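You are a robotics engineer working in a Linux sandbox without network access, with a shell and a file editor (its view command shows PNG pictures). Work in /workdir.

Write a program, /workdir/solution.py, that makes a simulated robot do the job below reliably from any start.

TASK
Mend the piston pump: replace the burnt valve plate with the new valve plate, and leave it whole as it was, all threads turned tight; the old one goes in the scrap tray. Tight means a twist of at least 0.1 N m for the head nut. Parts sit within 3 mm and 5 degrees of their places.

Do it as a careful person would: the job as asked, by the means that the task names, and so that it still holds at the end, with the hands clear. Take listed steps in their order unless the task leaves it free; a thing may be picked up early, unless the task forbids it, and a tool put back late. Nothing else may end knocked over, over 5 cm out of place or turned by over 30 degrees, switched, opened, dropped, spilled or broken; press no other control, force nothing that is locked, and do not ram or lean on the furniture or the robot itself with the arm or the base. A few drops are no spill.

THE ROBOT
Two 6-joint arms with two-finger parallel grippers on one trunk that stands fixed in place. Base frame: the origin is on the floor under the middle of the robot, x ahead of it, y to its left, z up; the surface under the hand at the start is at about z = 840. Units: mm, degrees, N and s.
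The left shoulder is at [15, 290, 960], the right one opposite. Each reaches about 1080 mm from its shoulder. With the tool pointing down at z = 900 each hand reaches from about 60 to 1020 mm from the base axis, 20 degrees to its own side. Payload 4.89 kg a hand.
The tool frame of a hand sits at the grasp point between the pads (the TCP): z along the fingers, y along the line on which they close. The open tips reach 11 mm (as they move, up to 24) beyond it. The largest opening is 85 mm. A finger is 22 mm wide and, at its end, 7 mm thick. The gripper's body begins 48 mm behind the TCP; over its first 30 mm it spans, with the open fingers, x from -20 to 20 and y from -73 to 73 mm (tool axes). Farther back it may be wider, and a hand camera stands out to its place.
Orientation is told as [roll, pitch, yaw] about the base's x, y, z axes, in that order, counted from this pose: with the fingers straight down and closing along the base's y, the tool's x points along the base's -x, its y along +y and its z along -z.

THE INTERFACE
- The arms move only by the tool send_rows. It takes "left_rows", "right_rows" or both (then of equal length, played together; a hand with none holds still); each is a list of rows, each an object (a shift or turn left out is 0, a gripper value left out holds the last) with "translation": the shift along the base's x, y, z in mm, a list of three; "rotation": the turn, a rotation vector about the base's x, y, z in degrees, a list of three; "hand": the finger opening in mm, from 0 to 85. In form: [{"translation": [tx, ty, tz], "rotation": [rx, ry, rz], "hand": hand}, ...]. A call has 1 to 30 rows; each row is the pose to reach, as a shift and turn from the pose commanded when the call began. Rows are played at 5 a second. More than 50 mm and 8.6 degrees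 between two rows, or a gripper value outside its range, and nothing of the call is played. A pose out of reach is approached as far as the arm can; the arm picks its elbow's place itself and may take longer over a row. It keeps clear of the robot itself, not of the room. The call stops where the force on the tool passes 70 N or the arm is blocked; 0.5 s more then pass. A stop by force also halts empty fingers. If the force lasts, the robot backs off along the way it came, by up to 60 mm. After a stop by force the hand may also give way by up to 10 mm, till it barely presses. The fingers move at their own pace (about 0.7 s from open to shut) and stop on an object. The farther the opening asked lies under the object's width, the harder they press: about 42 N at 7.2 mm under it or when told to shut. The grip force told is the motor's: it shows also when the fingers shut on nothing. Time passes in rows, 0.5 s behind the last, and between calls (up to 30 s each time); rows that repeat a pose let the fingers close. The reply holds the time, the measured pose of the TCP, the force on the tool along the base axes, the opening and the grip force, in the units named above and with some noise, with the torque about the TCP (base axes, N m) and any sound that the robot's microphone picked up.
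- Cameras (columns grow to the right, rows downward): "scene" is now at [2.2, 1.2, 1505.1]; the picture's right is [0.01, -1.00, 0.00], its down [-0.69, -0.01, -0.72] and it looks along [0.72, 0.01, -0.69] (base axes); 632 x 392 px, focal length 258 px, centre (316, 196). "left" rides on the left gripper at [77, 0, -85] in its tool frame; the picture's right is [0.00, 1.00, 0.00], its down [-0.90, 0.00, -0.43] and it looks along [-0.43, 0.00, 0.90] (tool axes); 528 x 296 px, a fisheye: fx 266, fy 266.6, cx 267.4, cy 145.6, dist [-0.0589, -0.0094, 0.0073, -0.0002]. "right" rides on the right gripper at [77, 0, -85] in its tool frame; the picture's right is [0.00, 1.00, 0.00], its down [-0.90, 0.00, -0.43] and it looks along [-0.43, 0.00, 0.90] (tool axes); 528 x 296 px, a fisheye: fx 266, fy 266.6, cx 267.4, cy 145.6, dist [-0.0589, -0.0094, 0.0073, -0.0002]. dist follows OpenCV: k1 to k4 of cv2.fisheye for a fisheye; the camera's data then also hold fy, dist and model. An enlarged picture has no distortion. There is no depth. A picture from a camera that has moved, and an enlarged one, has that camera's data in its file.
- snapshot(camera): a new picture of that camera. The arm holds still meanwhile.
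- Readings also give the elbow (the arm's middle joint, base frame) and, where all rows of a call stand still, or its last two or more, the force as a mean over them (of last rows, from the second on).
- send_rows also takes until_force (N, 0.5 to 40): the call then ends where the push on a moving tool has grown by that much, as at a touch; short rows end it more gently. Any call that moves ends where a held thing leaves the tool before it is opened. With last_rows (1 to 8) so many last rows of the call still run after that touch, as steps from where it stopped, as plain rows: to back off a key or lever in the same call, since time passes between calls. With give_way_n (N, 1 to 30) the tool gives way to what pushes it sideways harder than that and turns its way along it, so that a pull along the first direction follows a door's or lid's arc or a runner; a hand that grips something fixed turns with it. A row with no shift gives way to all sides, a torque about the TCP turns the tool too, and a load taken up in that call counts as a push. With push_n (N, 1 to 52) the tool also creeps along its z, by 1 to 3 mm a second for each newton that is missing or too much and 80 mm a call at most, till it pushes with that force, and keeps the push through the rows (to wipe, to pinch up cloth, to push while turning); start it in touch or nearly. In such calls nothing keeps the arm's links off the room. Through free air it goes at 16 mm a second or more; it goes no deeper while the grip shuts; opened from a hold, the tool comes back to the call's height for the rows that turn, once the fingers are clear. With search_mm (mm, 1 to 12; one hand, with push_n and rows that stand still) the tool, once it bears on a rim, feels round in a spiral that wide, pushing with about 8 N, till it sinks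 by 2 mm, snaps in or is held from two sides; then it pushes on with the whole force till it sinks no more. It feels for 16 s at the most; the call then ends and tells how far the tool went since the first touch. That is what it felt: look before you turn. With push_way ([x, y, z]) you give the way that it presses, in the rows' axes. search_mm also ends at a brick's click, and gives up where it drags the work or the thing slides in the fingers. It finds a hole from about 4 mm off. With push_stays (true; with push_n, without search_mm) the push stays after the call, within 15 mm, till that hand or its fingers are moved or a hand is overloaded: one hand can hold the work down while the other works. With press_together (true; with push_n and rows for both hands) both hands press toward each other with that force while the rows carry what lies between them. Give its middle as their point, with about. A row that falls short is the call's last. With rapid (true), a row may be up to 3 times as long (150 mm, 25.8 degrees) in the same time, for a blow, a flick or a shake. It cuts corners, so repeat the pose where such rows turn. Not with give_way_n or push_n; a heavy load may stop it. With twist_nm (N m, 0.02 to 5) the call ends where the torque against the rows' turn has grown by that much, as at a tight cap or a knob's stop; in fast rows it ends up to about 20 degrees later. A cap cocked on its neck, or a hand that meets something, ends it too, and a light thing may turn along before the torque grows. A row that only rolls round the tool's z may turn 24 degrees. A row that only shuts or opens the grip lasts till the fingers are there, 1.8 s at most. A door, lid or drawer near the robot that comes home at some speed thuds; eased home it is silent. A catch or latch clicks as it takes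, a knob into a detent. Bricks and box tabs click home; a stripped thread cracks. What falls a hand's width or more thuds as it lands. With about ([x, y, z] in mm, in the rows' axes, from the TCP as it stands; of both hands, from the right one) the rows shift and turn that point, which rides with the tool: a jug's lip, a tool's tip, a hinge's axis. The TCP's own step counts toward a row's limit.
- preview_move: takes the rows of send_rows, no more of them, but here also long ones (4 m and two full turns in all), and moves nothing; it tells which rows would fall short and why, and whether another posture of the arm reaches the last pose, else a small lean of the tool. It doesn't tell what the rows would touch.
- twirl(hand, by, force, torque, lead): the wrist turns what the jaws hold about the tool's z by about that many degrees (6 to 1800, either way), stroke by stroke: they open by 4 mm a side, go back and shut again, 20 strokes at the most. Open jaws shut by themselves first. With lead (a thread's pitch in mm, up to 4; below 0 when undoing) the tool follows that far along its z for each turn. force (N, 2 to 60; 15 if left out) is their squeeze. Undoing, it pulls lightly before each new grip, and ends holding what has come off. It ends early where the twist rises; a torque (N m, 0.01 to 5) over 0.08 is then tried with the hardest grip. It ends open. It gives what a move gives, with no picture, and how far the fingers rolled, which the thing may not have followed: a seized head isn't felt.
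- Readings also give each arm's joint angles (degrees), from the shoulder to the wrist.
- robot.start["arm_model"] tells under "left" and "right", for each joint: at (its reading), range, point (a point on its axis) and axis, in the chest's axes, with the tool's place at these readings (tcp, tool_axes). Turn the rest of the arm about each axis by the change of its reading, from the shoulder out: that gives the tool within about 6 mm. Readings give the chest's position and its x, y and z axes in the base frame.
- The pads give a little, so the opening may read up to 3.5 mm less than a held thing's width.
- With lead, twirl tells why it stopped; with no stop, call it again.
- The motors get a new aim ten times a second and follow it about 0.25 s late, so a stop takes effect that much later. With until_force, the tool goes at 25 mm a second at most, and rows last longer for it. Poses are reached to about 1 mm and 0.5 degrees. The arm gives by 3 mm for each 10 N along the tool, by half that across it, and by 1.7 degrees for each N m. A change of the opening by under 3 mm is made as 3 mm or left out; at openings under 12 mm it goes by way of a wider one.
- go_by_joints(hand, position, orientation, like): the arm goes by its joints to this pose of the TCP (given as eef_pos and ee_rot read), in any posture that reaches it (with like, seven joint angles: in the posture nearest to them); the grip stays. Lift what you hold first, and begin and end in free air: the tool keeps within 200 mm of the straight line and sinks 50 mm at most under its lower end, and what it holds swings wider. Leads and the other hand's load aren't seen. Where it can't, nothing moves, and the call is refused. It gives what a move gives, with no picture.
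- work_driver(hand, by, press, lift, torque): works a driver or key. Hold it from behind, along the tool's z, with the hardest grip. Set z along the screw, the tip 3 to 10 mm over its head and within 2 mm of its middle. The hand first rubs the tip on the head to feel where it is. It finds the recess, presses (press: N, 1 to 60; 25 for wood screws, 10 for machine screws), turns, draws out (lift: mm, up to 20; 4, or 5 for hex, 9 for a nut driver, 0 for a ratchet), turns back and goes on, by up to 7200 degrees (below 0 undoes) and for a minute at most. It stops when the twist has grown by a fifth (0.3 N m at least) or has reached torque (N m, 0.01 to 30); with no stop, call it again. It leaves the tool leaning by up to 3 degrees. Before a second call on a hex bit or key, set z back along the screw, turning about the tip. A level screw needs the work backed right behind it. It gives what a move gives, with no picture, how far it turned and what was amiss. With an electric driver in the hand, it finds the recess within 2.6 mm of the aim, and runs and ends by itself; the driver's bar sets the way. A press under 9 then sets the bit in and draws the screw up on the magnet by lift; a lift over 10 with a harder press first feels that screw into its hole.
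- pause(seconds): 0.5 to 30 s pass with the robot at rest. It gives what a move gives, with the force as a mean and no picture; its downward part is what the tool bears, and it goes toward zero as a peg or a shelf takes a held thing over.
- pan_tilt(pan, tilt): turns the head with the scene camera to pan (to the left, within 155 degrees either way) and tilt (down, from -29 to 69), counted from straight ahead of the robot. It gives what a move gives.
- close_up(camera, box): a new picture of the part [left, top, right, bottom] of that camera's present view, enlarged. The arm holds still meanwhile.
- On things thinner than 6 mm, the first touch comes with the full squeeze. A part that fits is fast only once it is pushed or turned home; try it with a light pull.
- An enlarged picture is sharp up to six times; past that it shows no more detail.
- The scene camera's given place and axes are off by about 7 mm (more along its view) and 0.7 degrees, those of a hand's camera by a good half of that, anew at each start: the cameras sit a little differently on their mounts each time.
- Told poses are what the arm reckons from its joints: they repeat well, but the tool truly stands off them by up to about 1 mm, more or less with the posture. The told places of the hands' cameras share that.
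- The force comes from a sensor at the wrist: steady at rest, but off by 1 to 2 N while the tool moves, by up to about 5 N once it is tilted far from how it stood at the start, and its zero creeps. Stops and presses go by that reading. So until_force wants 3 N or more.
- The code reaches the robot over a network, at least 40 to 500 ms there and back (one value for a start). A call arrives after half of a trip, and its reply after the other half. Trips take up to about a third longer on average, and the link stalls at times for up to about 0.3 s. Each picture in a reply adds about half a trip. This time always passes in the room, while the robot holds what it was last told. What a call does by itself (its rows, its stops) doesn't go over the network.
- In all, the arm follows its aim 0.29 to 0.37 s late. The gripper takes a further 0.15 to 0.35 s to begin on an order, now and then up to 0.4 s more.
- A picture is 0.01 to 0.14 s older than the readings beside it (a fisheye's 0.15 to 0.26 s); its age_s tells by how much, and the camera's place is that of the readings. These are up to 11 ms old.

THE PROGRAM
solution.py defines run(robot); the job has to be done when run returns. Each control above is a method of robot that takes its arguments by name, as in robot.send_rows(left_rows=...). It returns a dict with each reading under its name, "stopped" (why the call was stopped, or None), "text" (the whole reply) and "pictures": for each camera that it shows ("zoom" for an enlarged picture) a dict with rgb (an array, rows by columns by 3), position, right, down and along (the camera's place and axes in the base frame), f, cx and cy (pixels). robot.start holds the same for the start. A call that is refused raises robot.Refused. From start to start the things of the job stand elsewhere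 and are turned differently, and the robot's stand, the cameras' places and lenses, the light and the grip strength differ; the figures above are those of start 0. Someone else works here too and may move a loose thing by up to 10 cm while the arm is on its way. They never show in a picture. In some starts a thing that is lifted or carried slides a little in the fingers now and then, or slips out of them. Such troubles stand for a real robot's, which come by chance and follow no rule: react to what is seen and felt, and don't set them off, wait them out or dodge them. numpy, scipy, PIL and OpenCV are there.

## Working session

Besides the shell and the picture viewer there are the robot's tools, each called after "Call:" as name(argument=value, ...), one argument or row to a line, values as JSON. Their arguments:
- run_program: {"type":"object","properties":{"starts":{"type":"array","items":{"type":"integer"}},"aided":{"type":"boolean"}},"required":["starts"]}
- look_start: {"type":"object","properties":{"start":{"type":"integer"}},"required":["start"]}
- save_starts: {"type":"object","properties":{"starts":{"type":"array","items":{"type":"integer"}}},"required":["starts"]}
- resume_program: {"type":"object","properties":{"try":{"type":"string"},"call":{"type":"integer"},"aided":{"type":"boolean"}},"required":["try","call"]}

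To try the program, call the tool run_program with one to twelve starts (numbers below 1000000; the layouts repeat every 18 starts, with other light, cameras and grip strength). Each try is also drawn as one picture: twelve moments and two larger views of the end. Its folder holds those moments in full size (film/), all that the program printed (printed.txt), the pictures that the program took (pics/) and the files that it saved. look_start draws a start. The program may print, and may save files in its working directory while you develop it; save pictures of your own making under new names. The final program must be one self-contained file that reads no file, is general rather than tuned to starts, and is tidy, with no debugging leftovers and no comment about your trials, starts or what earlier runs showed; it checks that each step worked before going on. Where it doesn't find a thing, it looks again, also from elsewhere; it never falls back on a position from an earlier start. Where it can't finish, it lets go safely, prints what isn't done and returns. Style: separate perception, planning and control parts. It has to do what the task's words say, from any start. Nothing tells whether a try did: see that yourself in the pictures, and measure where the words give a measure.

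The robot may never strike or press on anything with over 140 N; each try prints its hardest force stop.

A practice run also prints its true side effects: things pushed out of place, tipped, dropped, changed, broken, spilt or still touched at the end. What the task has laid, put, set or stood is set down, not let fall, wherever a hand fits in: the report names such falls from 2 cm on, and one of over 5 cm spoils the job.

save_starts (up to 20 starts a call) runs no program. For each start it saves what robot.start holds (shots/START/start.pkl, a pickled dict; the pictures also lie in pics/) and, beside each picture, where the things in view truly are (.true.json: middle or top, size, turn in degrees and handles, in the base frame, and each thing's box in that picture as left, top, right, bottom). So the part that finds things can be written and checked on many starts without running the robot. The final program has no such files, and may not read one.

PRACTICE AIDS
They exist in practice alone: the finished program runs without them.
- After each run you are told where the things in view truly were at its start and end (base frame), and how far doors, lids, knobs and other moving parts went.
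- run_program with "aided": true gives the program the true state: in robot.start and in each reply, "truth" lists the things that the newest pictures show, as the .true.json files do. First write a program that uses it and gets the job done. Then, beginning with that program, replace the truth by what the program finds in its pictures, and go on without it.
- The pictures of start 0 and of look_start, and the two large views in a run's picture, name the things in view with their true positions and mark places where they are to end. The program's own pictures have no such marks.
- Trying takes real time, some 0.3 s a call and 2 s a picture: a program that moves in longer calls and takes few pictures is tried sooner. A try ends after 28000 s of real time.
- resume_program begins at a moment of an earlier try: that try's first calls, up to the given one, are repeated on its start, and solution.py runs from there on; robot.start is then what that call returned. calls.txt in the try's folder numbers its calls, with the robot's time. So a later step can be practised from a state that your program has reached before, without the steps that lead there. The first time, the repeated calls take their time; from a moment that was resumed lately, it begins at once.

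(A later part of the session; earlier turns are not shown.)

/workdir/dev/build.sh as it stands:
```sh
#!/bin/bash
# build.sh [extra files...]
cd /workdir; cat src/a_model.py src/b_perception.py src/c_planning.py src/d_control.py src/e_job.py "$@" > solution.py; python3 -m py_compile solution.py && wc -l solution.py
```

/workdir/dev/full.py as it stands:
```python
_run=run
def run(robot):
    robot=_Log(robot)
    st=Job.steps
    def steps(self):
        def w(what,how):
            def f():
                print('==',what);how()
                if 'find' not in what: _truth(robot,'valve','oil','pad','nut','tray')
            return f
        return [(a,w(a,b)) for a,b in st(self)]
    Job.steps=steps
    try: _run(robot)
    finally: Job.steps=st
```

```bash
cd /workdir; cat src/c_planning.py src/d_control.py
```

```text
# ======================================================================================
# Planning: reach, clearance, grasps and places to lay things
# ======================================================================================

UPPER_ARM, FOREARM, WRIST_SIDE, WRIST_BACK, WRIST_UP = 425.0, 392.0, 134.0, 100.0, 242.0
HOVER = 68.0            # a load lifted by this much passes over any loose part
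TIPPED_TILT, RIGHTING_TILT = -40.0, 32.0        # lean of the hand as it takes a tipped nut and as it stands it up

# The open hand with its camera as balls (x, y, z, radius) in the tool frame.
HAND_BALLS = np.array([(0, side * 42, -22, 22) for side in (-1, 1)]
                      + [(0, side * 48, -60, 26) for side in (-1, 1)]
                      + [(0, 0, -z, 44) for z in range(90, 250, 30)]
                      + [(77, 0, -88, 31), (48, 0, -100, 30)], float)


def hand_balls(where):
    return np.c_[where[:3] + HAND_BALLS[:, :3] @ tool_axes(where).T, HAND_BALLS[:, 3]]


def cylinder_clearance(balls, xy, radius, top):
    aside, above = np.maximum(distance(balls, xy) - radius, 0), np.maximum(balls[:, 2] - top, 0)
    return (np.hypot(aside, above) - balls[:, 3]).min()


def footprint(kind, hand):
    """Circles (x, y, radius) to keep free round a part at the origin: its own, and those under a leaning hand."""
    low = [(x, y, radius) for x, y, z, radius in hand_balls(hand)[2:] if z - radius < HEAD.height]
    return np.array([(0, 0, kind.room), *low], float)


class Reach:
    """The geometry of one arm, elbow up."""

    def __init__(self, side, start):
        self.inward = 1.0 if side == "right" else -1.0
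        self.shoulder = np.add(start["chest position"], start["arm_model"][side]["point"][0])

    def azimuth(self, xy):
        away = np.asarray(xy)[:2] - self.shoulder[:2]
        return bearing(away) - self.inward * np.degrees(np.arcsin(min(1, WRIST_SIDE / np.hypot(*away))))

    def yaw_like(self, xy, yaw, step=360.0):
        """Of the yaws a whole number of steps apart, the one nearest to the arm's azimuth."""
        return self.azimuth(xy) + wrap(yaw - self.azimuth(xy), step)

    def wrist(self, where):
        """The three wrist joints, from the hand inward."""
        along = tool_axes(where)[:, 2]
        outer = where[:3] - WRIST_UP * along
        left = np.r_[heading(self.azimuth(outer) + 90), 0]
        forward = np.cross(along, left)
        middle = outer - WRIST_BACK * forward / np.linalg.norm(forward)
        return outer, middle, middle - self.inward * WRIST_SIDE * left

    def reaches(self, where):
        stretch = np.linalg.norm(self.wrist(where)[2] - self.shoulder)
        return 250 < stretch < UPPER_ARM + FOREARM - 6 and abs(where[3] - self.azimuth(where)) <= YAW_RANGE

    def drawn_in(self, where, most=120):
        """The pose, drawn toward the shoulder until the arm reaches it; as it is if that takes too much."""
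        poses = (shifted(where, -back * heading(self.azimuth(where))) for back in range(0, most + 1, 15))
        return next(filter(self.reaches, poses), where)

    def balls(self, where):
        """Hand, wrist and forearm as balls."""
        outer, middle, inner = self.wrist(where)
        span = np.linalg.norm(inner - self.shoulder)
        out = (inner - self.shoulder) / span
        up = np.array([0, 0, 1]) - out[2] * out
        along = (span ** 2 + UPPER_ARM ** 2 - FOREARM ** 2) / (2 * span)
        rise = np.sqrt(max(0, UPPER_ARM ** 2 - along ** 2))
        elbow = self.shoulder + along * out + rise * up / np.linalg.norm(up)
        links = np.vstack([np.linspace(outer, middle, 4), np.linspace(middle, inner, 5),
                           np.linspace(inner, elbow, 12)])
        return np.vstack([hand_balls(where), np.c_[links, np.full(len(links), 45)]])


@dataclass
class Site:
    """The pump's axis and angle, and the height of the bench."""
    xy: np.ndarray
    angle: float
    bench: float
    top: float = PUMP_TOP       # more while a fallen part may lie on the pump

    def studs(self):
        return [self.xy + STUD_CIRCLE * heading(self.angle + a) for a in STUD_ANGLES]

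    def travel_height(self, hold=TIP):
        """Height of the TCP at which fingers or load pass over the pump."""
        return self.bench + self.top + 12 + hold

    def leaflet_clearance(self, balls):
        """Clearance from the wedge right of the pump in which its leaning leaflet may stand."""
        along, across = turned(balls[:, :2] - self.xy, -self.angle).T
        height = balls[:, 2] - self.bench
        gaps = [np.abs(along - 20) - 190, height - 213, 0.82 * (across + 114) + 0.57 * height]
        return (np.max(gaps, 0) - balls[:, 3]).min()


@dataclass
class Approach:
    """The way to a part on the bench: from travel height to a view of it, then to the grip."""
    top: np.ndarray
    hover: np.ndarray
    grip: np.ndarray
    pump: float             # smallest clearances on the way
    leaflet: float
    tilt: float = 0.0
    merit: float = 0.0


def grip_pose(kind, place, yaw, tilt=0.0):
    """The hand on a part at that pose, leaning against it by tilt about the line on which the fingers close."""
    tips = place[:3] + rotation(place)[:, 2] * (kind.hold - TIP + 9 * abs(np.sin(np.radians(tilt))))
    hand = np.r_[tips, yaw, place[4:] + tilt * heading(yaw - 90)]
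    hand[:3] -= TIP * tool_axes(hand)[:, 2]
    return hand


def way_to(reach, site, kind, place, grip):
    """The way down to a grip on a part, wide of the pump and drawn in as far as the reach needs; None if blocked."""
    atop = place[2] > site.bench + PLATE_SEAT
    wide = 0 if atop else max(0, LUG_RADIUS + kind.radius - distance(place, site.xy))
    hover = shifted(grip, wide * heading(bearing(place[:2] - site.xy)), HOVER)
    top = reach.drawn_in(at_height(hover, max(site.travel_height(grip[2] - place[2]), hover[2])))
    if not (reach.reaches(top) and reach.reaches(hover)):
        return None
    slope = np.linspace(hover, top, 5)
    balls = np.vstack([reach.balls(where) for where in (grip, *slope)])
    pump = 30 if atop else cylinder_clearance(balls, site.xy, PUMP_RADIUS, site.bench + PUMP_TOP)
    if distance(top, hover) > 0:
        load = place[:2] + slope[:, :2] - grip[:2]
        pump = min(pump, distance(load, site.xy).min() - PUMP_RADIUS - kind.radius)
    return Approach(top, hover, grip, pump, site.leaflet_clearance(balls)) if pump > 3 else None


def plan_approach(reach, site, part, things, rough):
    """The clearest and most upright way to a part off the pump, or None if there is none.

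    `things` are the loose things about, as (xy, radius, top).
    A rough grip only serves to fetch the part: the hand may lean, and take it by any two flats.
    """
    kind, ways = part.kind, []
    azimuth = reach.azimuth(part.xy)
    for turn in np.arange(0, 360, kind.rough_step if rough else kind.grip_step):
        yaw = reach.yaw_like(part.xy, part.place[3] + kind.grip_yaw + turn)
        on_pump = wrap(site.angle + kind.grip_yaw + turn - reach.azimuth(site.xy))
        if not rough and abs(on_pump) > YAW_RANGE:
            continue
        square = TIPPED_TILT if kind.tipped and not rough else 0.0
        for tilt in np.arange(-40, 41, 2.5) if rough and abs(yaw - azimuth) < 155 else [square]:
            way = way_to(reach, site, kind, part.place, grip_pose(kind, part.place, yaw, tilt))
            if way:
                way.tilt = tilt
                crowding = min(5, *(cylinder_clearance(hand_balls(way.grip), *thing) for thing in things))
                way.merit = (min(way.pump, 30) + 0.5 * min(way.leaflet, 10) + crowding
                             - 0.3 * abs(tilt) - 0.02 * abs(yaw - azimuth))
                ways.append(way)
    return max(ways, key=lambda way: way.merit, default=None)


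class Layout:
    """Where on the bench there is room to lay parts, going by a scene picture."""

    def __init__(self, view, pump_seen, site, tray):
        self.chart, mat, bare = bare_bench(view, pump_seen)
        self.chart.xy += site.xy - pump_seen
        low = in_square(self.chart.xy, site.xy, site.angle, BASE_SIDE + 40)
        low |= in_square(self.chart.xy, *tray, TRAY_SIDE + 50)
        self.site, self.tray, self.eye = site, tray, view.origin
        self.room, self.headroom = self.chart.room(bare), self.chart.room(bare | low)
        self.on_mat, self.off_mat = self.chart.room(mat | low), self.chart.room(~mat)
        self.mat = cv2.convexHull(self.chart.xy[mat & self.chart.blobs(mat | low)[0]].astype(np.float32))

    def level(self, xy):
        """Height of the surface at a place."""
        site = self.site
        if in_square(xy, site.xy, site.angle, BASE_SIDE):
            return site.bench + BASE_TOP
        if in_square(xy, *self.tray, TRAY_SIDE):
            return site.bench + TRAY_FLOOR
        return site.bench + MAT * (cv2.pointPolygonTest(self.mat, xy.tolist(), False) > 0)

    def clearance(self, xy, z):
        """Free radius round points at the height z: bare bench lies under them or is seen behind them."""
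        scale = (self.eye[2] - self.site.bench) / (self.eye[2] - z)
        behind = self.eye[:2] + scale * (xy - self.eye[:2])
        return np.maximum(self.chart.sample(self.headroom, xy), self.chart.sample(self.headroom, behind) / scale / 1.4)

    def ball_margins(self, xy, balls):
        """For each ball low enough to meet clutter: its clearance when it is shifted by xy."""
        return [self.clearance(xy + ball[:2], ball[2]) - ball[3]
                for ball in balls if ball[2] - ball[3] < self.site.bench + 220]

    def low_road(self, reach, kind, place, way):
        """Poses that take a load from over its place up to travel height, low for as long as there is room."""
        site, road = self.site, [way.hover, way.top]
        balls = [*hand_balls(way.hover), (*place[:2], place[2] + HOVER, kind.radius)]
        for along in np.arange(20, distance(place, site.xy) - 0.71 * BASE_SIDE - kind.radius, 20):
            shift = along * heading(bearing(site.xy - place[:2]))
            nearer = way_to(reach, site, kind, shifted(place, shift), shifted(way.grip, shift))
            if nearer is None or nearer.pump < 15 or np.min(self.ball_margins(shift[None], balls)) < 5:
                break
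            road = [way.hover, nearer.hover, nearer.top]
        return road

    def spot(self, kind, put, take, taken, lanes):
        """A free place for a part, or None. A wide margin round it is preferred to a narrow one.

        `put` and `take` tell how it is laid there and taken up again, each as an arm's reach
        and the hand's pose with the part at the origin. `taken` lists circles to keep out of,
        `lanes` the places between which and the pump it had better not lie.
        """
        xy, site = self.chart.xy, self.site
        away, stretch = distance(xy, site.xy), distance(xy, take[0].shoulder)
        margins = [self.room - kind.room + 10, self.headroom - 65, away - 135, 900 - stretch,
                   np.maximum(self.on_mat, self.off_mat - 10) - kind.radius - 5]
        for _, hand in (put, take):
            margins += self.ball_margins(xy, hand_balls(shifted(hand, z=site.bench)))
            margins += [distance(xy + own[:2], other) - own[2] - other[2] + 10
                        for own, other in product(footprint(kind, hand), taken)]
        margin = np.min(margins, 0)
        cost = away + 20 * np.maximum(25 - margin, 0) + 3 * np.maximum(stretch - 800, 0)
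        cost += 400 * ((self.on_mat > 0) != (kind is BAFFLE))     # brass shows best on the mat, steel on wood
        for end in lanes:
            cost += 250 * (np.min([distance(xy, on) for on in np.linspace(site.xy, end, 12)], 0) < 70)
        for place in xy[margin > 5][np.argsort(cost[margin > 5])]:
            farther = place + 10 * heading(take[0].azimuth(place))
            ways = [way_to(reach, site, kind, pose(at, site.bench, 0), shifted(hand, at, site.bench))
                    for (reach, hand), at in ((put, place), (take, farther))]
            load = np.linspace(*([*end, site.travel_height(0), 25] for end in (site.xy, place)), 12)
            if all(way and way.pump > 25 for way in ways) and site.leaflet_clearance(load) > 0:
                return place.copy()
        return None


# ======================================================================================
# Control: moving one arm and using its camera
# ======================================================================================

def line(start, end, step=40.0, turn=8.0):
    """Rows (pose, opening) from one pose to another."""
    change = end - start
    count = np.ceil(max(1, np.linalg.norm(change[:3]) / step, np.linalg.norm(change[3:]) / turn))
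    return [(where, None) for where in np.linspace(start, end, int(count) + 1)[1:]]


def roll(start, end, turn=23.5):
    """Rows of a quick turn about the upright tool."""
    return line(start, end, turn=turn)


class Arm:
    """One arm. `aim` is the pose last commanded, `at` the one last measured."""

    def __init__(self, robot, side):
        self.robot, self.side = robot, side
        self.reach = Reach(side, robot.start)
        self._read(robot.start)
        self.aim = self.at.copy()
        self.fix = NO_FIX
        self._first_picture, self._first_pose = robot.start["pictures"][side], self.at

    def _read(self, reply):
        def reading(name):
            return np.asarray(reply[f"{self.side}_{name}"], float)

        self.push, self.twist, self.width = reading("ft_force")[2], reading("torque")[2], reading("width")
        turn = Rotation.from_euler("xyz", reading("ee_rot"), degrees=True)
        up = turn.apply([0, 0, 1])
        lean = np.degrees(np.arccos(min(1, up[2]))) * heading(bearing(up) + 90)
        yaw = bearing((Rotation.from_rotvec([*lean, 0], degrees=True).inv() * turn).apply([1, 0, 0]))
        joints = reading("joint angles")
        wound = self.reach.inward * (joints[0] - joints[6])
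        self.at = np.r_[reading("eef_pos"), wound + wrap(yaw - wound), lean]

    def _send(self, rows, guards):
        axes, sent = tool_axes(self.aim), []
        for where, opening in rows:
            turn = Rotation.from_matrix(tool_axes(where) @ axes.T).as_rotvec(degrees=True)
            sent.append({"translation": (where[:3] - self.aim[:3]).tolist(), "rotation": turn.tolist()})
            if opening is not None:
                sent[-1]["hand"] = float(opening)
        reply = self.robot.send_rows(**{f"{self.side}_rows": sent}, **guards)
        self._read(reply)
        stop = reply["stopped"]
        if not stop:
            self.aim = rows[-1][0].copy()
        elif "until_force" in guards and "row's line" in stop:
            corners = [self.aim] + [where for where, _ in rows]
            way = np.vstack([np.linspace(a, b, 50) for a, b in zip(corners, corners[1:])])
            self.aim = way[np.linalg.norm(way - self.at, axis=1).argmin()]
        else:
            self.aim = self.at.copy()
            if not ("twist_nm" in guards and "torque grew" in stop):
                raise (Lost if "left the tool" in stop else Trouble)(stop)
        return bool(stop)

    def play(self, rows, **guards):
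        """Play any number of rows. True if one of the guards ended them early."""
        return any(self._send(rows[i:i + 30], guards) for i in range(0, len(rows), 30))

    def glide(self, rows):
        """Play rows that end in free air, and see that the hand got there."""
        self.play(rows)
        error = self.at - self.aim
        if np.linalg.norm(error) > 5:
            self.aim = self.at.copy()
            raise Trouble("the hand fell short of its pose")
        self.aim = self.aim + 0.3 * error

    def move(self, *poses, opening=None, step=40.0):
        """Go through poses in free air without cutting corners; the fingers move on the last leg."""
        rows, last = [], self.aim
        for where in poses:
            if where is not poses[-1] and np.linalg.norm(where - last) < 1:
                continue
            upright_turn = abs(where[3] - last[3]) > 8 and np.abs(np.delete(where - last, 3)).max() < 1e-6
            leg = roll(last, where) if upright_turn and np.hypot(*last[4:]) < 0.3 else line(last, where, step)
            if where is poses[-1]:
                leg[0] = (leg[0][0], opening)
            rows += [(last, None)] * (2 if rows else 0) + leg
            last = where
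        self.glide(rows)

    def travel(self, target, height, opening=None):
        """Go up to the height, turn, cross over and come down to the target."""
        up = self.reach.drawn_in(at_height(self.aim, max(height, min(self.aim[2], target[2]))))
        spun = up.copy()
        if np.hypot(*up[4:]) < 0.3:
            spun[3] = np.clip(target[3], *(self.reach.azimuth(up) + np.array([-YAW_RANGE, YAW_RANGE])))
        over = at_height(target, max(height, target[2]))
        legs = [up, spun] if self.aim[2] < height + 20 else [at_height(spun, self.aim[2])]
        self.move(*legs, *([over] if over[2] > target[2] + 1 else []), target, opening=opening)

    def feel(self, *poses, force, step=5.0, opening=None):
        """Go slowly through poses. True if something resisted with that force on the way."""
        rows = [row for a, b in zip((self.aim, *poses), poses) for row in line(a, b, step)]
        return self.play([(rows[0][0], opening), *rows[1:]], until_force=force)

    def fingers(self, opening):
        self.play([(self.aim, opening)])

    def holds(self, kind):
        return -1.5 < self.width - kind.width < 3

    def snapshot(self):
        return View(self.robot.snapshot(camera=self.side)["pictures"][self.side], self.fix)

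    def close_up(self, xy, z, radius):
        """An enlarged view of a circle on the level z, or None if it lies outside the picture."""
        first, turn = self._first_picture, tool_axes(self.at) @ tool_axes(self._first_pose).T
        now = dict(first, **{key: turn @ first[key] for key in ("right", "down", "along")},
                   position=self.at[:3] + turn @ (first["position"] - self._first_pose[:3]))
        ring = xy + radius * heading(np.arange(0, 360, 30))
        pixels = View(now, self.fix).project(np.c_[ring, np.full(len(ring), z)])
        size = np.array(np.shape(first["rgb"])[1::-1])
        middle = (pixels.min(0) + pixels.max(0)) / 2
        if (middle < 0).any() or (middle > size).any():
            return None
        side = int(np.clip(np.ptp(pixels, axis=0).max(), 80, size.min()))
        corner = np.clip(middle - side / 2, 0, size - side).astype(int)
        reply = self.robot.close_up(camera=self.side, box=[*corner.tolist(), *(corner + side).tolist()])
        return View(reply["pictures"]["zoom"], self.fix)
```

```bash
cd /workdir; cat src/e_job.py
```

```text
# ======================================================================================
# The job
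# ======================================================================================

TRIES = 4
TURN_HOLD = 37.0        # TCP over a seated nut's foot: any lower, the turning fingers meet the head's block
TURN_OPENING = 19.0
SHIFTS = (0, 1.5, -1.5, 3, -3, 4.5, -4.5)       # where a part may have slid to, along the fingers
STROKE = 300.0          # a whole number of flats
FREE_TURNS = 5.85       # a nut runs freely for this many turns before it seats
TIGHT = 0.185           # twist to tighten to ...
TIGHT_ENOUGH = 0.13     # ... and the least that will do where the fingers cannot pass on that much


class Job:
    def __init__(self, robot):
        self.robot = robot
        self.arms = [Arm(robot, side) for side in ("left", "right")]
        self.arm = None         # works on the pump
        self.active = None      # is out over the bench
        self.site = self.layout = self.tray = None
        self.held = None
        self.tilt = 0.0         # of the hand against the held part
        self.nuts = [Part("head nut", NUT) for _ in STUD_ANGLES]
        self.head, self.baffle = Part("head", HEAD), Part("oil baffle", BAFFLE)
        self.burnt, self.new = Part("burnt valve plate", PLATE), Part("new valve plate", PLATE)
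        self.parts = [*self.nuts, self.head, self.baffle, self.burnt, self.new]

    # ---- getting about ---------------------------------------------------------------

    def rest(self, arm):
        """Draw an arm up and back to its own side."""
        xy = arm.reach.shoulder[:2] + [300, -60 * arm.reach.inward]
        if self.active is arm:
            self.back_out(arm)
            arm.travel(pose(xy, 1290, arm.reach.azimuth(xy)), self.site.travel_height() + 40)
            self.active = None
        else:
            arm.move(pose(xy, 1290, arm.aim[3]))

    def use(self, arm):
        if self.active not in (None, arm):
            self.rest(self.active)
        self.active = arm
        return arm

    def back_out(self, arm, hold=TIP):
        """Rise to travel height, drawing in as far as the arm's reach makes needful."""
        if arm.aim[2] < self.site.travel_height(hold) - 1:
            arm.move(arm.reach.drawn_in(at_height(arm.aim, self.site.travel_height(hold))))

    def go(self, target, opening=None):
        """Take the active hand, with what it holds, over everything to a pose."""
        hold = self.held.kind.hold if self.held else TIP
        self.active.travel(target, self.site.travel_height(hold), opening)

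    def view_pose(self, xy, z, yaw, beyond=25.0):
        """A pose from which the active hand's camera looks down on a place."""
        reach = self.active.reach
        poses = [pose(xy + ahead * heading(yaw), z, reach.yaw_like(xy, yaw)) for ahead in np.arange(beyond, -90, -15)]
        return next(filter(reach.reaches, poses), None)

    # ---- finding things --------------------------------------------------------------

    def survey(self):
        """Find pump and tray with the head camera, and choose the arm that works on the pump."""
        for arm in self.arms:
            self.rest(arm)
        for pan in (None, 0, 35, -35, 70, -70):
            if pan is not None:
                self.robot.pan_tilt(pan=pan, tilt=45)
            view = View(self.robot.snapshot(camera="scene")["pictures"]["scene"])
            seen = find_pump(view)
            tray = None if seen is None else find_tray(view, seen, 350)
            if tray is not None:
                break
        else:
            raise Trouble("pump and scrap tray not found")
        # The leaflet stands right of the pump, so the left arm is better where both reach.
        self.arm = min(self.arms, key=lambda arm: distance(arm.reach.shoulder, seen) + 20 * arm.reach.inward)
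        self.site = Site(seen, 0.0, BENCH)
        self.measure_pump()
        self.tray = tray[0] + self.site.xy - seen, tray[1]
        self.layout = Layout(view, seen, self.site, self.tray)
        for part, home in zip(self.parts, self.site.studs() + [self.site.xy] * 4):
            part.home = home
            self.note_mounted(part)

    def seat(self, part):
        return pose(part.home, self.site.bench + part.kind.seat, self.site.angle)

    def note_mounted(self, part):
        part.place, part.on_pump, part.askew = self.seat(part), True, False

    def find_new_plate(self):
        self.new.on_pump = False
        if not self.search(self.new, self.site.xy, 400, beyond=70):
            raise Trouble("the new valve plate not found")

    def head_view(self, yaw, within, aside=0.0):
        """A picture of the head on the pump and the head's pose in it, or None."""
        site, arm = self.site, self.active
        foot = site.bench + HEAD_SEAT
        where = self.view_pose(site.xy + aside * heading(yaw + 90), foot + 108 + within / 2, yaw)
        if where is None:
            return None
        self.go(where, OPEN)
        view = arm.close_up(site.xy, foot + 34, HEAD.radius + within)
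        place = view and measure_disc(view, HEAD, pose(site.xy, foot, 0), within, slack=2.5)
        return None if place is None else (view.picture, place)

    def measure_pump(self):
        """Calibrate the camera on the head, which gives the pump's place; then feel its height."""
        site, arm = self.site, self.use(self.arm)
        azimuth = arm.reach.azimuth(site.xy)
        first = next(filter(None, (self.head_view(azimuth + turn, 55) for turn in (0, -60, 60, -120))), None)
        if first is None:
            raise Trouble("the pump's head not found")
        site.xy = first[1][:2]
        views = []
        for turns in ((-135, -45, -45, 45, 135, 135), (90, 90, 0, -90), (-160, -20, 20, 160)):
            views += filter(None, (self.head_view(azimuth + turn, 18, 40 * (-1) ** index)
                                   for index, turn in enumerate(turns)))
            if len(views) >= 5:
                arm.fix, place, error = calibrate(*zip(*views), site.bench + HEAD_SEAT)
                if error < 1.2:
                    break
        else:
            raise Trouble("the pump's head could not be measured")
        site.xy, site.angle = place[:2], wrap(place[3])
        site.bench = self.feel_head() - NUT_SEAT
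        arm.fix, place, _ = calibrate(*zip(*views), site.bench + HEAD_SEAT)
        site.xy, site.angle = place[:2], wrap(place[3])

    def feel_head(self):
        """Height of the head's top face, felt with the shut fingers between two nuts."""
        site, arm = self.site, self.arm
        yaw = arm.reach.yaw_like(site.xy, site.angle, 180)
        face = pose(site.xy - 36 * heading(yaw), site.bench + NUT_SEAT + TIP, yaw)
        self.go(at_height(face, site.travel_height()), 4)
        arm.move(shifted(face, z=30))
        if not (arm.feel(shifted(face, z=7), force=4) or arm.feel(shifted(face, z=-14), force=4, step=2)):
            raise Trouble("the head is not where it was seen")
        return arm.at[2] - TIP

    def ready_helper(self):
        """Calibrate the other arm's camera on the head. Where that fails, the arm is not used."""
        arm, site = self.use(next(arm for arm in self.arms if arm is not self.arm)), self.site
        for turn in (0, -30, 30):
            found = self.head_view(arm.reach.azimuth(site.xy) + turn, 18)
            if found:
                fix, _, error = calibrate([found[0]], [found[1]], site.bench + HEAD_SEAT, self.seat(self.head))
                if error < 0.6:
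                    arm.fix = fix
                    return

    def measure(self, kind, guess, within, askew=False):
        """Posture and pose of a part near a guess, from a close look; None if it is not there."""
        view = self.active.close_up(guess[:2], guess[2] + kind.height / 2, kind.radius + within + 8)
        return view and measure_part(view, kind, guess, within, askew)

    def may_lie(self, part, place):
        """Whether a loose part can have that pose: it must rest on something, and not be where another one is."""
        kind, site = part.kind, self.site
        on_pump = distance(place, site.xy) < PUMP_RADIUS + kind.radius / 2
        others = [other.kind.rim(other.place) for other in self.parts if other is not part]
        return (-6 < place[2] - site.bench < (PUMP_TOP if on_pump else HEAD.height) + 6
                and np.linalg.norm(others - kind.rim(place), axis=1).min() > max(12, kind.radius / 2))

    def guesses(self, part, view, near, within):
        """Poses at which a picture may show a part, the likeliest first."""
        bench, possible = self.site.bench, partial(self.may_lie, part)
        if part.kind not in NUTS:
            return find_fallen(view, part.kind, near, bench, within, possible)[:5]
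        on_head = find_nuts(view, self.site.xy, bench + NUT_SEAT, HEAD.radius)
        spots = [pose(xy, bench + NUT_SEAT, 0) for xy in on_head]
        spots += [pose(xy, self.layout.level(xy), 0) for xy in find_nuts(view, near, bench, within)]
        return list(filter(possible, spots))[:6]

    def search(self, part, near, within, beyond=-10):
        """Look for a loose part from above, from one side after the other. True if it is found."""
        arm, site = self.use(self.arm), self.site
        for turn in (0, 60, -60, 120, -120, 165):
            yaw = arm.reach.azimuth(near) + turn
            where = arm.reach.drawn_in(pose(near + beyond * heading(yaw), site.travel_height() + 10, yaw), 300)
            if not arm.reach.reaches(where):
                continue
            self.go(where, OPEN)
            for guess in self.guesses(part, arm.snapshot(), near, within):
                found = self.measure(part.kind, guess, 14, askew=True)
                if found and self.may_lie(part, found[1]):
                    part.kind, place = found
                    level = self.layout.level(place[:2])
                    part.askew = bool(part.kind.tipped) or np.hypot(*place[4:]) > 3.5 or abs(place[2] - level) > 5
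                    part.place, part.on_pump = place if part.askew else pose(place, level, place[3]), False
                    return True
        return False

    def is_seated(self, part):
        """Look whether a part sits in its place on the pump. A nut may be at either end of its thread."""
        seat, azimuth = self.seat(part), self.active.reach.azimuth(part.home)
        for turn in (0, 70):
            where = self.view_pose(part.home, self.site.travel_height(), azimuth + turn, beyond=10)
            if where is not None:
                self.go(where, OPEN)
                found = self.measure(part.kind, shifted(seat, z=3.5 * (part.kind in NUTS)), 6)
                if found and not found[0].tipped and distance(found[1], seat) < 4:
                    return True
        return False

    def find_again(self, part):
        """Look where a lost part has come to lie: in its seat, on the pump or on the bench."""
        site, below = self.site, self.active.at[:2]
        self.held = None
        site.top = PUMP_TOP + part.kind.height
        self.back_out(self.active)
        if distance(below, part.home) < 100 and self.is_seated(part):
            self.note_mounted(part)
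        elif not self.search(part, below, 300) and not part.on_pump:
            raise Trouble(f"the {part.name} not found")
        site.top = max(PUMP_TOP, part.place[2] - site.bench + part.kind.height + 10 * part.askew)

    def look_at_tray(self, arm=None):
        """Note where the tray is now. It is viewed off to one side, where a held plate does not hide it."""
        arm, site = self.use(arm or self.arm), self.site
        for side in site.angle + np.array([0, 0, 90, 180, 45, 135]):
            xy = self.tray[0] + 230 * heading(side)
            where = pose(xy, site.travel_height(PLATE.hold), arm.reach.yaw_like(xy, side + 90, 180))
            if arm.reach.reaches(where) and site.leaflet_clearance(hand_balls(where)) > 20:
                self.go(where)
                found = find_tray(arm.snapshot(), self.tray[0], 130)
                if found is not None:
                    self.tray = self.layout.tray = found[:2]
                    if found[2]:
                        return
        raise Trouble("the scrap tray not found")

    # ---- taking and laying down ------------------------------------------------------

    def clasp(self, part, rough=False):
        """Shut the fingers on a part. True if its width is right; if not, they open again."""
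        arm = self.active
        arm.fingers(0)
        if arm.holds(part.kind) or rough and arm.width > part.kind.width:
            self.held, self.tilt, self.site.top = part, 0.0, PUMP_TOP
        else:
            arm.fingers(part.kind.opening)
        return self.held is part

    def release(self, opening):
        """Open the fingers and draw them up off the part."""
        arm, kind = self.active, self.held.kind
        self.held = None
        arm.glide([(arm.aim, opening)] + line(arm.aim, shifted(arm.aim, z=kind.height + TIP - kind.hold + 12), 15))

    def best_approach(self, part, rough):
        """The arm and the way with which to take a loose part. Only a square grip may be lacking."""
        site = self.site
        things = [(other.xy, other.kind.radius, other.place[2] + other.kind.height)
                  for other in self.parts if other is not part and not other.on_pump]
        things += [(xy, NUT.radius, site.bench + NUT_SEAT + NUT.height) for xy in site.studs()]
        things += [(site.xy, 22, site.bench + PUMP_TOP), (self.tray[0], 0.6 * TRAY_SIDE, site.bench + TRAY_RIM)]
        options = []
        for arm in self.arms if rough else [self.arm]:
            way = plan_approach(arm.reach, site, part, things, rough)
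            if way and arm.fix is not NO_FIX:
                options.append((way.merit + 4 * (arm is self.arm), arm, way))
        if rough and not options:
            raise Trouble(f"the {part.name} is out of reach")
        return max(options, key=lambda option: option[0], default=(0, None, None))[1:]

    def pick(self, part, rough=False):
        """Take a loose part, after a close look at it, and lift it clear."""
        for _ in range(2 * TRIES):
            arm, way = self.best_approach(part, rough)
            if not rough and (way is None or part.askew):
                self.bring_near(part)
                continue
            self.use(arm)
            self.go(way.top, OPEN)
            arm.move(way.hover)
            kind, before = part.kind, part.place
            found = self.measure(kind, before, 14, part.askew)
            if not found:
                arm.move(way.top)
                if not self.search(part, part.xy, 200):
                    raise Trouble(f"the {part.name} not found")
                continue
            part.kind, part.place = found
            turn = wrap(part.place[3] - before[3], kind.rough_step if rough else kind.grip_step)
            if part.kind is kind and distance(part.place, before) < 12 and (abs(turn) < 10 or kind is NUT):
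< truncated lines 292-308 >
...f it lay askew."""
        arm = self.active
        road = self.layout.low_road(arm.reach, part.kind, part.place, way)
        arm.move(shifted(grip, z=25), step=10)
        lean = way.tilt * heading(grip[3] - 90)
        arm.move(*(pose(where, where[2], grip[3], lean if where is road[-1] else grip[4:]) for where in road))

    def lay(self, part, hand, place):
        """Set the held part down at that pose. True if it met a surface at about that level."""
        arm, down = self.active, shifted(hand, place[:2], place[2])
        way = way_to(arm.reach, self.site, part.kind, place, down)
        if way is None:
            return False
        road = self.layout.low_road(arm.reach, part.kind, place, way)[::-1]
        self.go(road[0])
        arm.move(*road[1:], shifted(down, z=36))
        borne = arm.feel(shifted(down, z=-12), force=4) and arm.at[2] < down[2] + 15
        if borne:
            part.place, part.askew = place, False
            self.release(min(arm.width + (22 if self.tilt else 14), OPEN))
        arm.move(way.hover, way.top)
        return borne

    def square_hold(self, arm, kind):
        """The unwound hand on a part that stands at the origin. A tipped nut is held aslant, from the side."""
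        azimuth = arm.reach.azimuth(self.site.xy)
        return grip_pose(kind, np.zeros(6), *((azimuth + 90, TIPPED_TILT) if kind.tipped else (azimuth, 0)))

    def laying_hold(self, arm, part, yaw, tilt):
        """The same for a hand that has taken the part at that yaw and tilt, as it lays it down."""
        square = self.square_hold(arm, part.kind)
        if part.kind.tipped:
            yaw = arm.reach.yaw_like(self.site.xy, yaw + square[3] - part.place[3])
        return grip_pose(part.kind, np.zeros(6), yaw, tilt) if tilt or part.kind.tipped else square

    def free_spot(self, part, arm, hand, avoid=(), briefly=False):
        """A free place on the bench for a part. One that stays there keeps off the places and ways of others."""
        taken, lanes = [(*self.tray[0], TRAY_SIDE / 2), *((*xy, 40) for xy in avoid)], []
        for other in (other for other in self.parts if other is not part):
            if not other.on_pump:
                taken.append((*other.xy, other.kind.radius + 15 if briefly else other.kind.room))
            if other.booked is not None and not briefly:
                taken += list(other.booked)
                lanes += [other.booked[0, :2]] if other.kind.radius > part.kind.radius else []
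        take = self.arm.reach, self.square_hold(self.arm, part.kind)
        spot = self.layout.spot(part.kind, (arm.reach, hand), take, taken, lanes)
        if spot is None:
            raise Trouble(f"no room for the {part.name}")
        return spot

    def make_room(self):
        """Book places for the parts before anything is undone. What is put back first lies nearest."""
        fetcher, way = self.best_approach(self.new, rough=True)
        holds = [(self.new, fetcher, self.laying_hold(fetcher, self.new, way.grip[3], way.tilt))]
        holds += [(part, self.arm, self.square_hold(self.arm, part.kind))
                  for part in (self.head, self.baffle, *self.nuts[::-1])]
        for part, arm, hand in holds:
            part.booked = footprint(part.kind, hand) + [*self.free_spot(part, arm, hand), 0]

    def park(self, part, briefly=False):
        """Lay the held part on a free piece of the bench."""
        arm, blocked = self.active, []
        hand = self.laying_hold(arm, part, arm.aim[3], self.tilt)
        angle = part.place[3] + hand[3] - arm.aim[3]
        for _ in range(TRIES):
            spot = self.free_spot(part, arm, hand, blocked, briefly)
            if self.lay(part, hand, pose(spot, self.layout.level(spot), angle)):
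                return
            blocked.append(spot)
        raise Trouble(f"the {part.name} could not be laid down")

    def bring_near(self, part):
        """Fetch a part with any grip to where the working arm takes it squarely from above."""
        self.pick(part, rough=True)
        self.park(part, briefly=True)

    def pick_upright(self, part):
        """Take a loose part squarely. A nut that has tipped over is first stood up by a turn of the hand."""
        for _ in range(TRIES):
            self.pick(part)
            if not part.kind.tipped:
                return
            self.tilt = RIGHTING_TILT
            self.park(part, briefly=True)
            part.kind = NUT
        raise Trouble(f"the {part.name} does not stand up")

    def lay_in_tray(self, part):
        arm = self.active
        for _ in range(TRIES):
            hand = self.laying_hold(arm, part, arm.aim[3], self.tilt)
            if self.lay(part, hand, pose(self.tray[0], self.site.bench + TRAY_FLOOR, 0)):
                return
            self.look_at_tray(arm)
        raise Trouble(f"the {part.name} does not go into the tray")

    # ---- on and off the pump ---------------------------------------------------------

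    def seat_pose(self, part):
        site, kind = self.site, part.kind
        yaw = self.arm.reach.yaw_like(site.xy, site.angle + kind.grip_yaw, kind.grip_step)
        return pose(site.xy, site.bench + kind.seat + kind.hold, yaw)

    def lift_off(self, part):
        """Take head, baffle or plate off the pump."""
        arm, grip = self.use(self.arm), self.seat_pose(part)
        self.go(at_height(grip, self.site.travel_height()), part.kind.opening)
        if not (self.reach_down(part.kind, grip) and self.clasp(part)):
            raise Lost("it is not between the fingers")
        if arm.feel(at_height(arm.aim, self.site.bench + STUD_TOP + part.kind.hold + 3), force=25):
            raise Trouble(f"the {part.name} does not come off")
        part.on_pump = False

    def fit(self, part):
        """Put the held head, baffle or plate in its place on the pump, feeling for it along the fingers."""
        arm, site, kind = self.arm, self.site, part.kind
        seat = self.seat_pose(part)
        half_turns = round((arm.aim[3] + site.angle - part.place[3] - seat[3]) / 180)
        seat[3] = arm.reach.yaw_like(site.xy, seat[3] + 180 * half_turns)
        entry = at_height(seat, site.bench + (PIN_TOP if kind is BAFFLE else STUD_TOP) + kind.hold)
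        self.go(shifted(entry, z=18))
        for shift in SHIFTS:
            aside = shift * heading(seat[3])
            if shift:
                arm.move(at_height(arm.aim, max(entry[2], arm.aim[2]) + 5), step=5)
            touched = (arm.feel(shifted(entry, aside, arm.aim[2] - entry[2]), shifted(entry, aside, -6), force=7, step=3)
                       or arm.feel(shifted(seat, aside, -8), force=8))
            if touched and arm.at[2] < seat[2] + 6:
                self.note_mounted(part)
                self.release(kind.opening)
                return
        raise Trouble(f"the {part.name} does not go on")

    # ---- threads ---------------------------------------------------------------------

    def turn_pose(self, nut, turn):
        """The hand on a nut on its stud, rolled by `turn` from the middle of its range."""
        return pose(nut.xy, self.site.bench + NUT_SEAT + TURN_HOLD, self.arm.reach.azimuth(nut.xy) + turn)

    def check_nut(self):
        if not self.arm.holds(NUT):
            raise Trouble("the fingers have lost the nut")

    def undo(self, nut):
        """Unscrew a nut and lift it off its stud. A light pull after each stroke tells when it is free."""
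        arm = self.use(self.arm)
        start = self.turn_pose(nut, 155 - STROKE)
        end = shifted(start, z=PITCH * STROKE / 360, yaw=STROKE)
        pulled = shifted(end, z=3.5)
        first = shifted(start, yaw=wrap(nut.place[3] - start[3] - 15, 60) + 15)
        self.go(shifted(first, z=24), TURN_OPENING)
        unloaded = arm.push
        if arm.feel(first, force=6) or not self.clasp(nut):
            raise Lost("it is not between the fingers")
        rows = roll(arm.aim, end)
        for _ in range(14):
            arm.play(rows + [(pulled, None)])
            self.check_nut()
            nut.place[3] = end[3]
            if arm.push > unloaded - 3 and not arm.feel(shifted(pulled, z=7), force=5, step=3):
                nut.on_pump = False
                return
            rows = [(end, None), (end, TURN_OPENING), *roll(end, start), (start, 0), *roll(start, end)]
        raise Trouble("a head nut does not come off")

    def start_thread(self, nut):
        """Press the held nut lightly on its stud and turn it until a pull no longer lifts it."""
        arm, site = self.arm, self.site
        entry = pose(nut.home, site.bench + STUD_TOP + NUT.hold, arm.reach.azimuth(nut.home) + STROKE / 2)
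        self.go(shifted(entry, z=14))
        unloaded = arm.push
        for shift in SHIFTS[:5]:
            aside = shift * heading(entry[3])
            if not arm.feel(shifted(entry, aside, arm.aim[2] - entry[2]), shifted(entry, aside, -8), force=4, step=3):
                raise Trouble("the nut misses its stud")
            pressed = shifted(arm.aim, z=-1.2)
            end = shifted(pressed, z=-PITCH * STROKE / 360, yaw=-STROKE)
            arm.play([(pressed, None), *roll(pressed, end), (shifted(end, z=4.5), None)])
            if arm.push < unloaded - 3:
                self.note_mounted(nut)
                nut.place[3] = end[3]
                arm.play([(shifted(end, z=1), None)])
                return
            arm.move(shifted(arm.aim, z=5), shifted(arm.aim, z=5, yaw=STROKE))
        raise Trouble("the nut does not take on its thread")

    def run_down(self, nut):
        """Turn a started nut down, stroke by stroke, until it is tight."""
        arm, turned_by = self.arm, STROKE
        top = shifted(self.turn_pose(nut, STROKE / 2), z=0.5)
        end = shifted(top, z=-PITCH * STROKE / 360, yaw=-STROKE)
        for _ in range(14):
            start = shifted(top, yaw=wrap(arm.aim[3] - top[3] + 20, 60) - 20)
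            arm.play([(arm.aim, TURN_OPENING), *roll(arm.aim, start), (start, None)])
            slack = arm.twist
            arm.fingers(0)
            self.check_nut()
            pace = 23.5 if turned_by + STROKE < 360 * FREE_TURNS else 6
            met = arm.play(roll(start, end, pace), twist_nm=0.06)
            turned_by += start[3] - arm.aim[3]
            nut.place[3] = arm.aim[3]
            if met and self.tighten(slack, end[3] - 12) and turned_by > 360 * (FREE_TURNS - 1):
                return
        raise Trouble("a head nut does not get tight")

    def tighten(self, slack, limit):
        """Turn on in small steps until the twist is reached or the fingers yield. True if the nut is tight."""
        arm, twists = self.arm, [0.0, 0.0]
        while len(twists) < 16 and arm.aim[3] > limit and arm.width < NUT.width + 1:
            arm.play([(shifted(arm.aim, yaw=-2.5), None)] * 3)
            twists.append(arm.twist - slack)
            if min(twists[-2:]) > TIGHT_ENOUGH and twists[-1] > TIGHT:
                break
            if len(twists) > 6 and twists[-1] < 0.05:
                return False
        return sorted(twists)[-2] > TIGHT_ENOUGH

    def screw_on(self, nut):
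        self.start_thread(nut)
        self.run_down(nut)
        self.release(TURN_OPENING)

    # ---- the whole -------------------------------------------------------------------

    def take(self, part):
        if not part.on_pump:
            self.pick_upright(part)
        elif part.kind is NUT:
            self.undo(part)
        else:
            self.lift_off(part)

    def let_go(self):
        """Leave a held part on the pump if it sits there, or else lay it on the bench."""
        part = self.held
        if part and part.on_pump:
            self.release(TURN_OPENING if part.kind is NUT else part.kind.opening)
        elif part:
            self.park(part, briefly=True)

    def carry(self, part, take, put):
        """Take a part and put it somewhere, starting over after a slip or a step that failed."""
        for tries_left in range(TRIES - 1, -1, -1):
            try:
                take(part)
                put(part)
                return
            except Lost as lost:
                print(f"Looking for the {part.name}: {lost}.")
                self.find_again(part)
            except Trouble as trouble:
                if not tries_left:
                    raise
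                print(f"Trying again: {trouble}.")
                self.let_go()
                self.back_out(self.active)
        raise Trouble(f"the {part.name} keeps getting lost")

    def inspect(self):
        """Look that the burnt plate lies in the tray and that the head sits in its place."""
        site = self.site
        self.look_at_tray()
        if not (self.search(self.burnt, self.tray[0], 150) and in_square(self.burnt.xy, *self.tray, PLATE.radius * 2)):
            raise Trouble("the burnt plate does not lie in the tray")
        views = (self.head_view(self.arm.reach.azimuth(site.xy) + turn, 18) for turn in (0, -60, 60))
        found = next(filter(None, views), None)
        if found is None or distance(found[1], site.xy) > 3 or abs(wrap(found[1][3] - site.angle)) > 5:
            raise Trouble("the head is not in its place")

    def withdraw(self):
        """Let go of what is held and take the hand away from the bench."""
        for step in (self.let_go, lambda: self.held and self.lay_in_tray(self.held),
                     lambda: self.active and self.rest(self.active)):
            try:
                step()
            except (Trouble, self.robot.Refused) as trouble:
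                print(f"While withdrawing: {trouble}.")

    def steps(self):
        """The job as a list of (what, how)."""
        def moves(verb, parts, put, take=self.take):
            return [(f"{verb} the {part.name}", partial(self.carry, part, take, put)) for part in parts]

        return [("find the pump", self.survey),
                ("find the new valve plate", self.find_new_plate),
                ("set up the second arm", self.ready_helper),
                ("find room for the parts", self.make_room),
                *moves("take off", [*self.nuts, self.head, self.baffle], self.park),
                ("find the scrap tray", self.look_at_tray),
                *moves("scrap", [self.burnt], self.lay_in_tray),
                *moves("fetch", [self.new], partial(self.park, briefly=True), partial(self.pick, rough=True)),
                *moves("fit", [self.new, self.baffle, self.head], self.fit),
                *moves("screw on", self.nuts[::-1], self.screw_on),
                ("inspect the work", self.inspect)]


def run(robot):
    job = Job(robot)
    steps = job.steps()
    try:
        while steps:
            steps[0][1]()
            steps.pop(0)
        print("The pump is mended.")
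    except (Trouble, robot.Refused) as trouble:
        print(f"Stopped: {trouble}. Not done: {'; '.join(what for what, _ in steps)}.")
    job.withdraw()
```

```bash
cd /workdir; sed -n 288,312p src/e_job.py; cat dev/sum.py; dev/build.sh dev/log.py dev/full.py; ls runs | tail -5
```

```text
                continue
            part.kind, part.place = found
            turn = wrap(part.place[3] - before[3], kind.rough_step if rough else kind.grip_step)
            if part.kind is kind and distance(part.place, before) < 12 and (abs(turn) < 10 or kind is NUT):
                grip = grip_pose(kind, part.place, way.grip[3] + turn, way.tilt)
                if self.reach_down(kind, grip, rough) and self.clasp(part, rough):
                    self.tilt = way.tilt
                    self.lift(part, way, grip)
                    return
                arm.move(way.hover)
            arm.move(way.top)
        raise Trouble(f"the {part.name} could not be picked up")

    def reach_down(self, kind, grip, rough=False):
        """Lower the open fingers round a part. True if nothing was in their way."""
        arm, above = self.active, shifted(grip, z=kind.height + TIP - kind.hold + 10)
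        touched = arm.feel(above, grip, force=6, opening=kind.opening + 20 * rough)
        return not touched or arm.at[2] < grip[2] + (6 if rough else 3.5)

    def lift(self, part, way, grip):
        """Take the part just gripped to travel height, setting it upright if it lay askew."""
        arm = self.active
        road = self.layout.low_road(arm.reach, part.kind, part.place, way)
        arm.move(shifted(grip, z=25), step=10)
        lean = way.tilt * heading(grip[3] - 90)
import sys,re
for r in sys.argv[1:]:
    L=open('/workdir/runs/%s/printed.txt'%r).read().split('\n')
    print('####',r)
    step='';tw=[];cur=[]
    for i,l in enumerate(L):
        if l.startswith('=='): step=l
        if re.match(r'(Look|Try|Stopped|The pump|While|Traceback)',l): print('  ',step[3:],'|',l[:110],'| t,pos',re.sub(r' F \[.*','',L[i-1])[:110])
        if "heard" in l: print('   heard',step,l[:60],l[l.index("heard"):][:40])
        m=re.match(r'\d+ \S+ \w tighten.* Tz (\S+) w (\S+)',l)
        if m: cur.append(float(m.group(1)))
        elif cur and re.match(r'\d+ ',l): tw.append(cur);cur=[]
    print('   twists',[(len(c),max(c),c[-1]) for c in tw])
    n={}
    for l in L:
        m=re.match(r'\d+ (?:\S+ [lr]|close_up|snapshot) (\S+)',l)
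        if m:
            k=m.group(1)
            for key in ('feel<fit','feel<start_thread','snapshot<search','snapshot<look_at_tray','fingers<clasp','feel<lay','close_up<head_view'):
                if k.startswith(key): n[key]=n.get(key,0)+1
    print('  ',n)
1535 solution.py
032_start3
033_start3
034_start3
035_start3
036_start3
```

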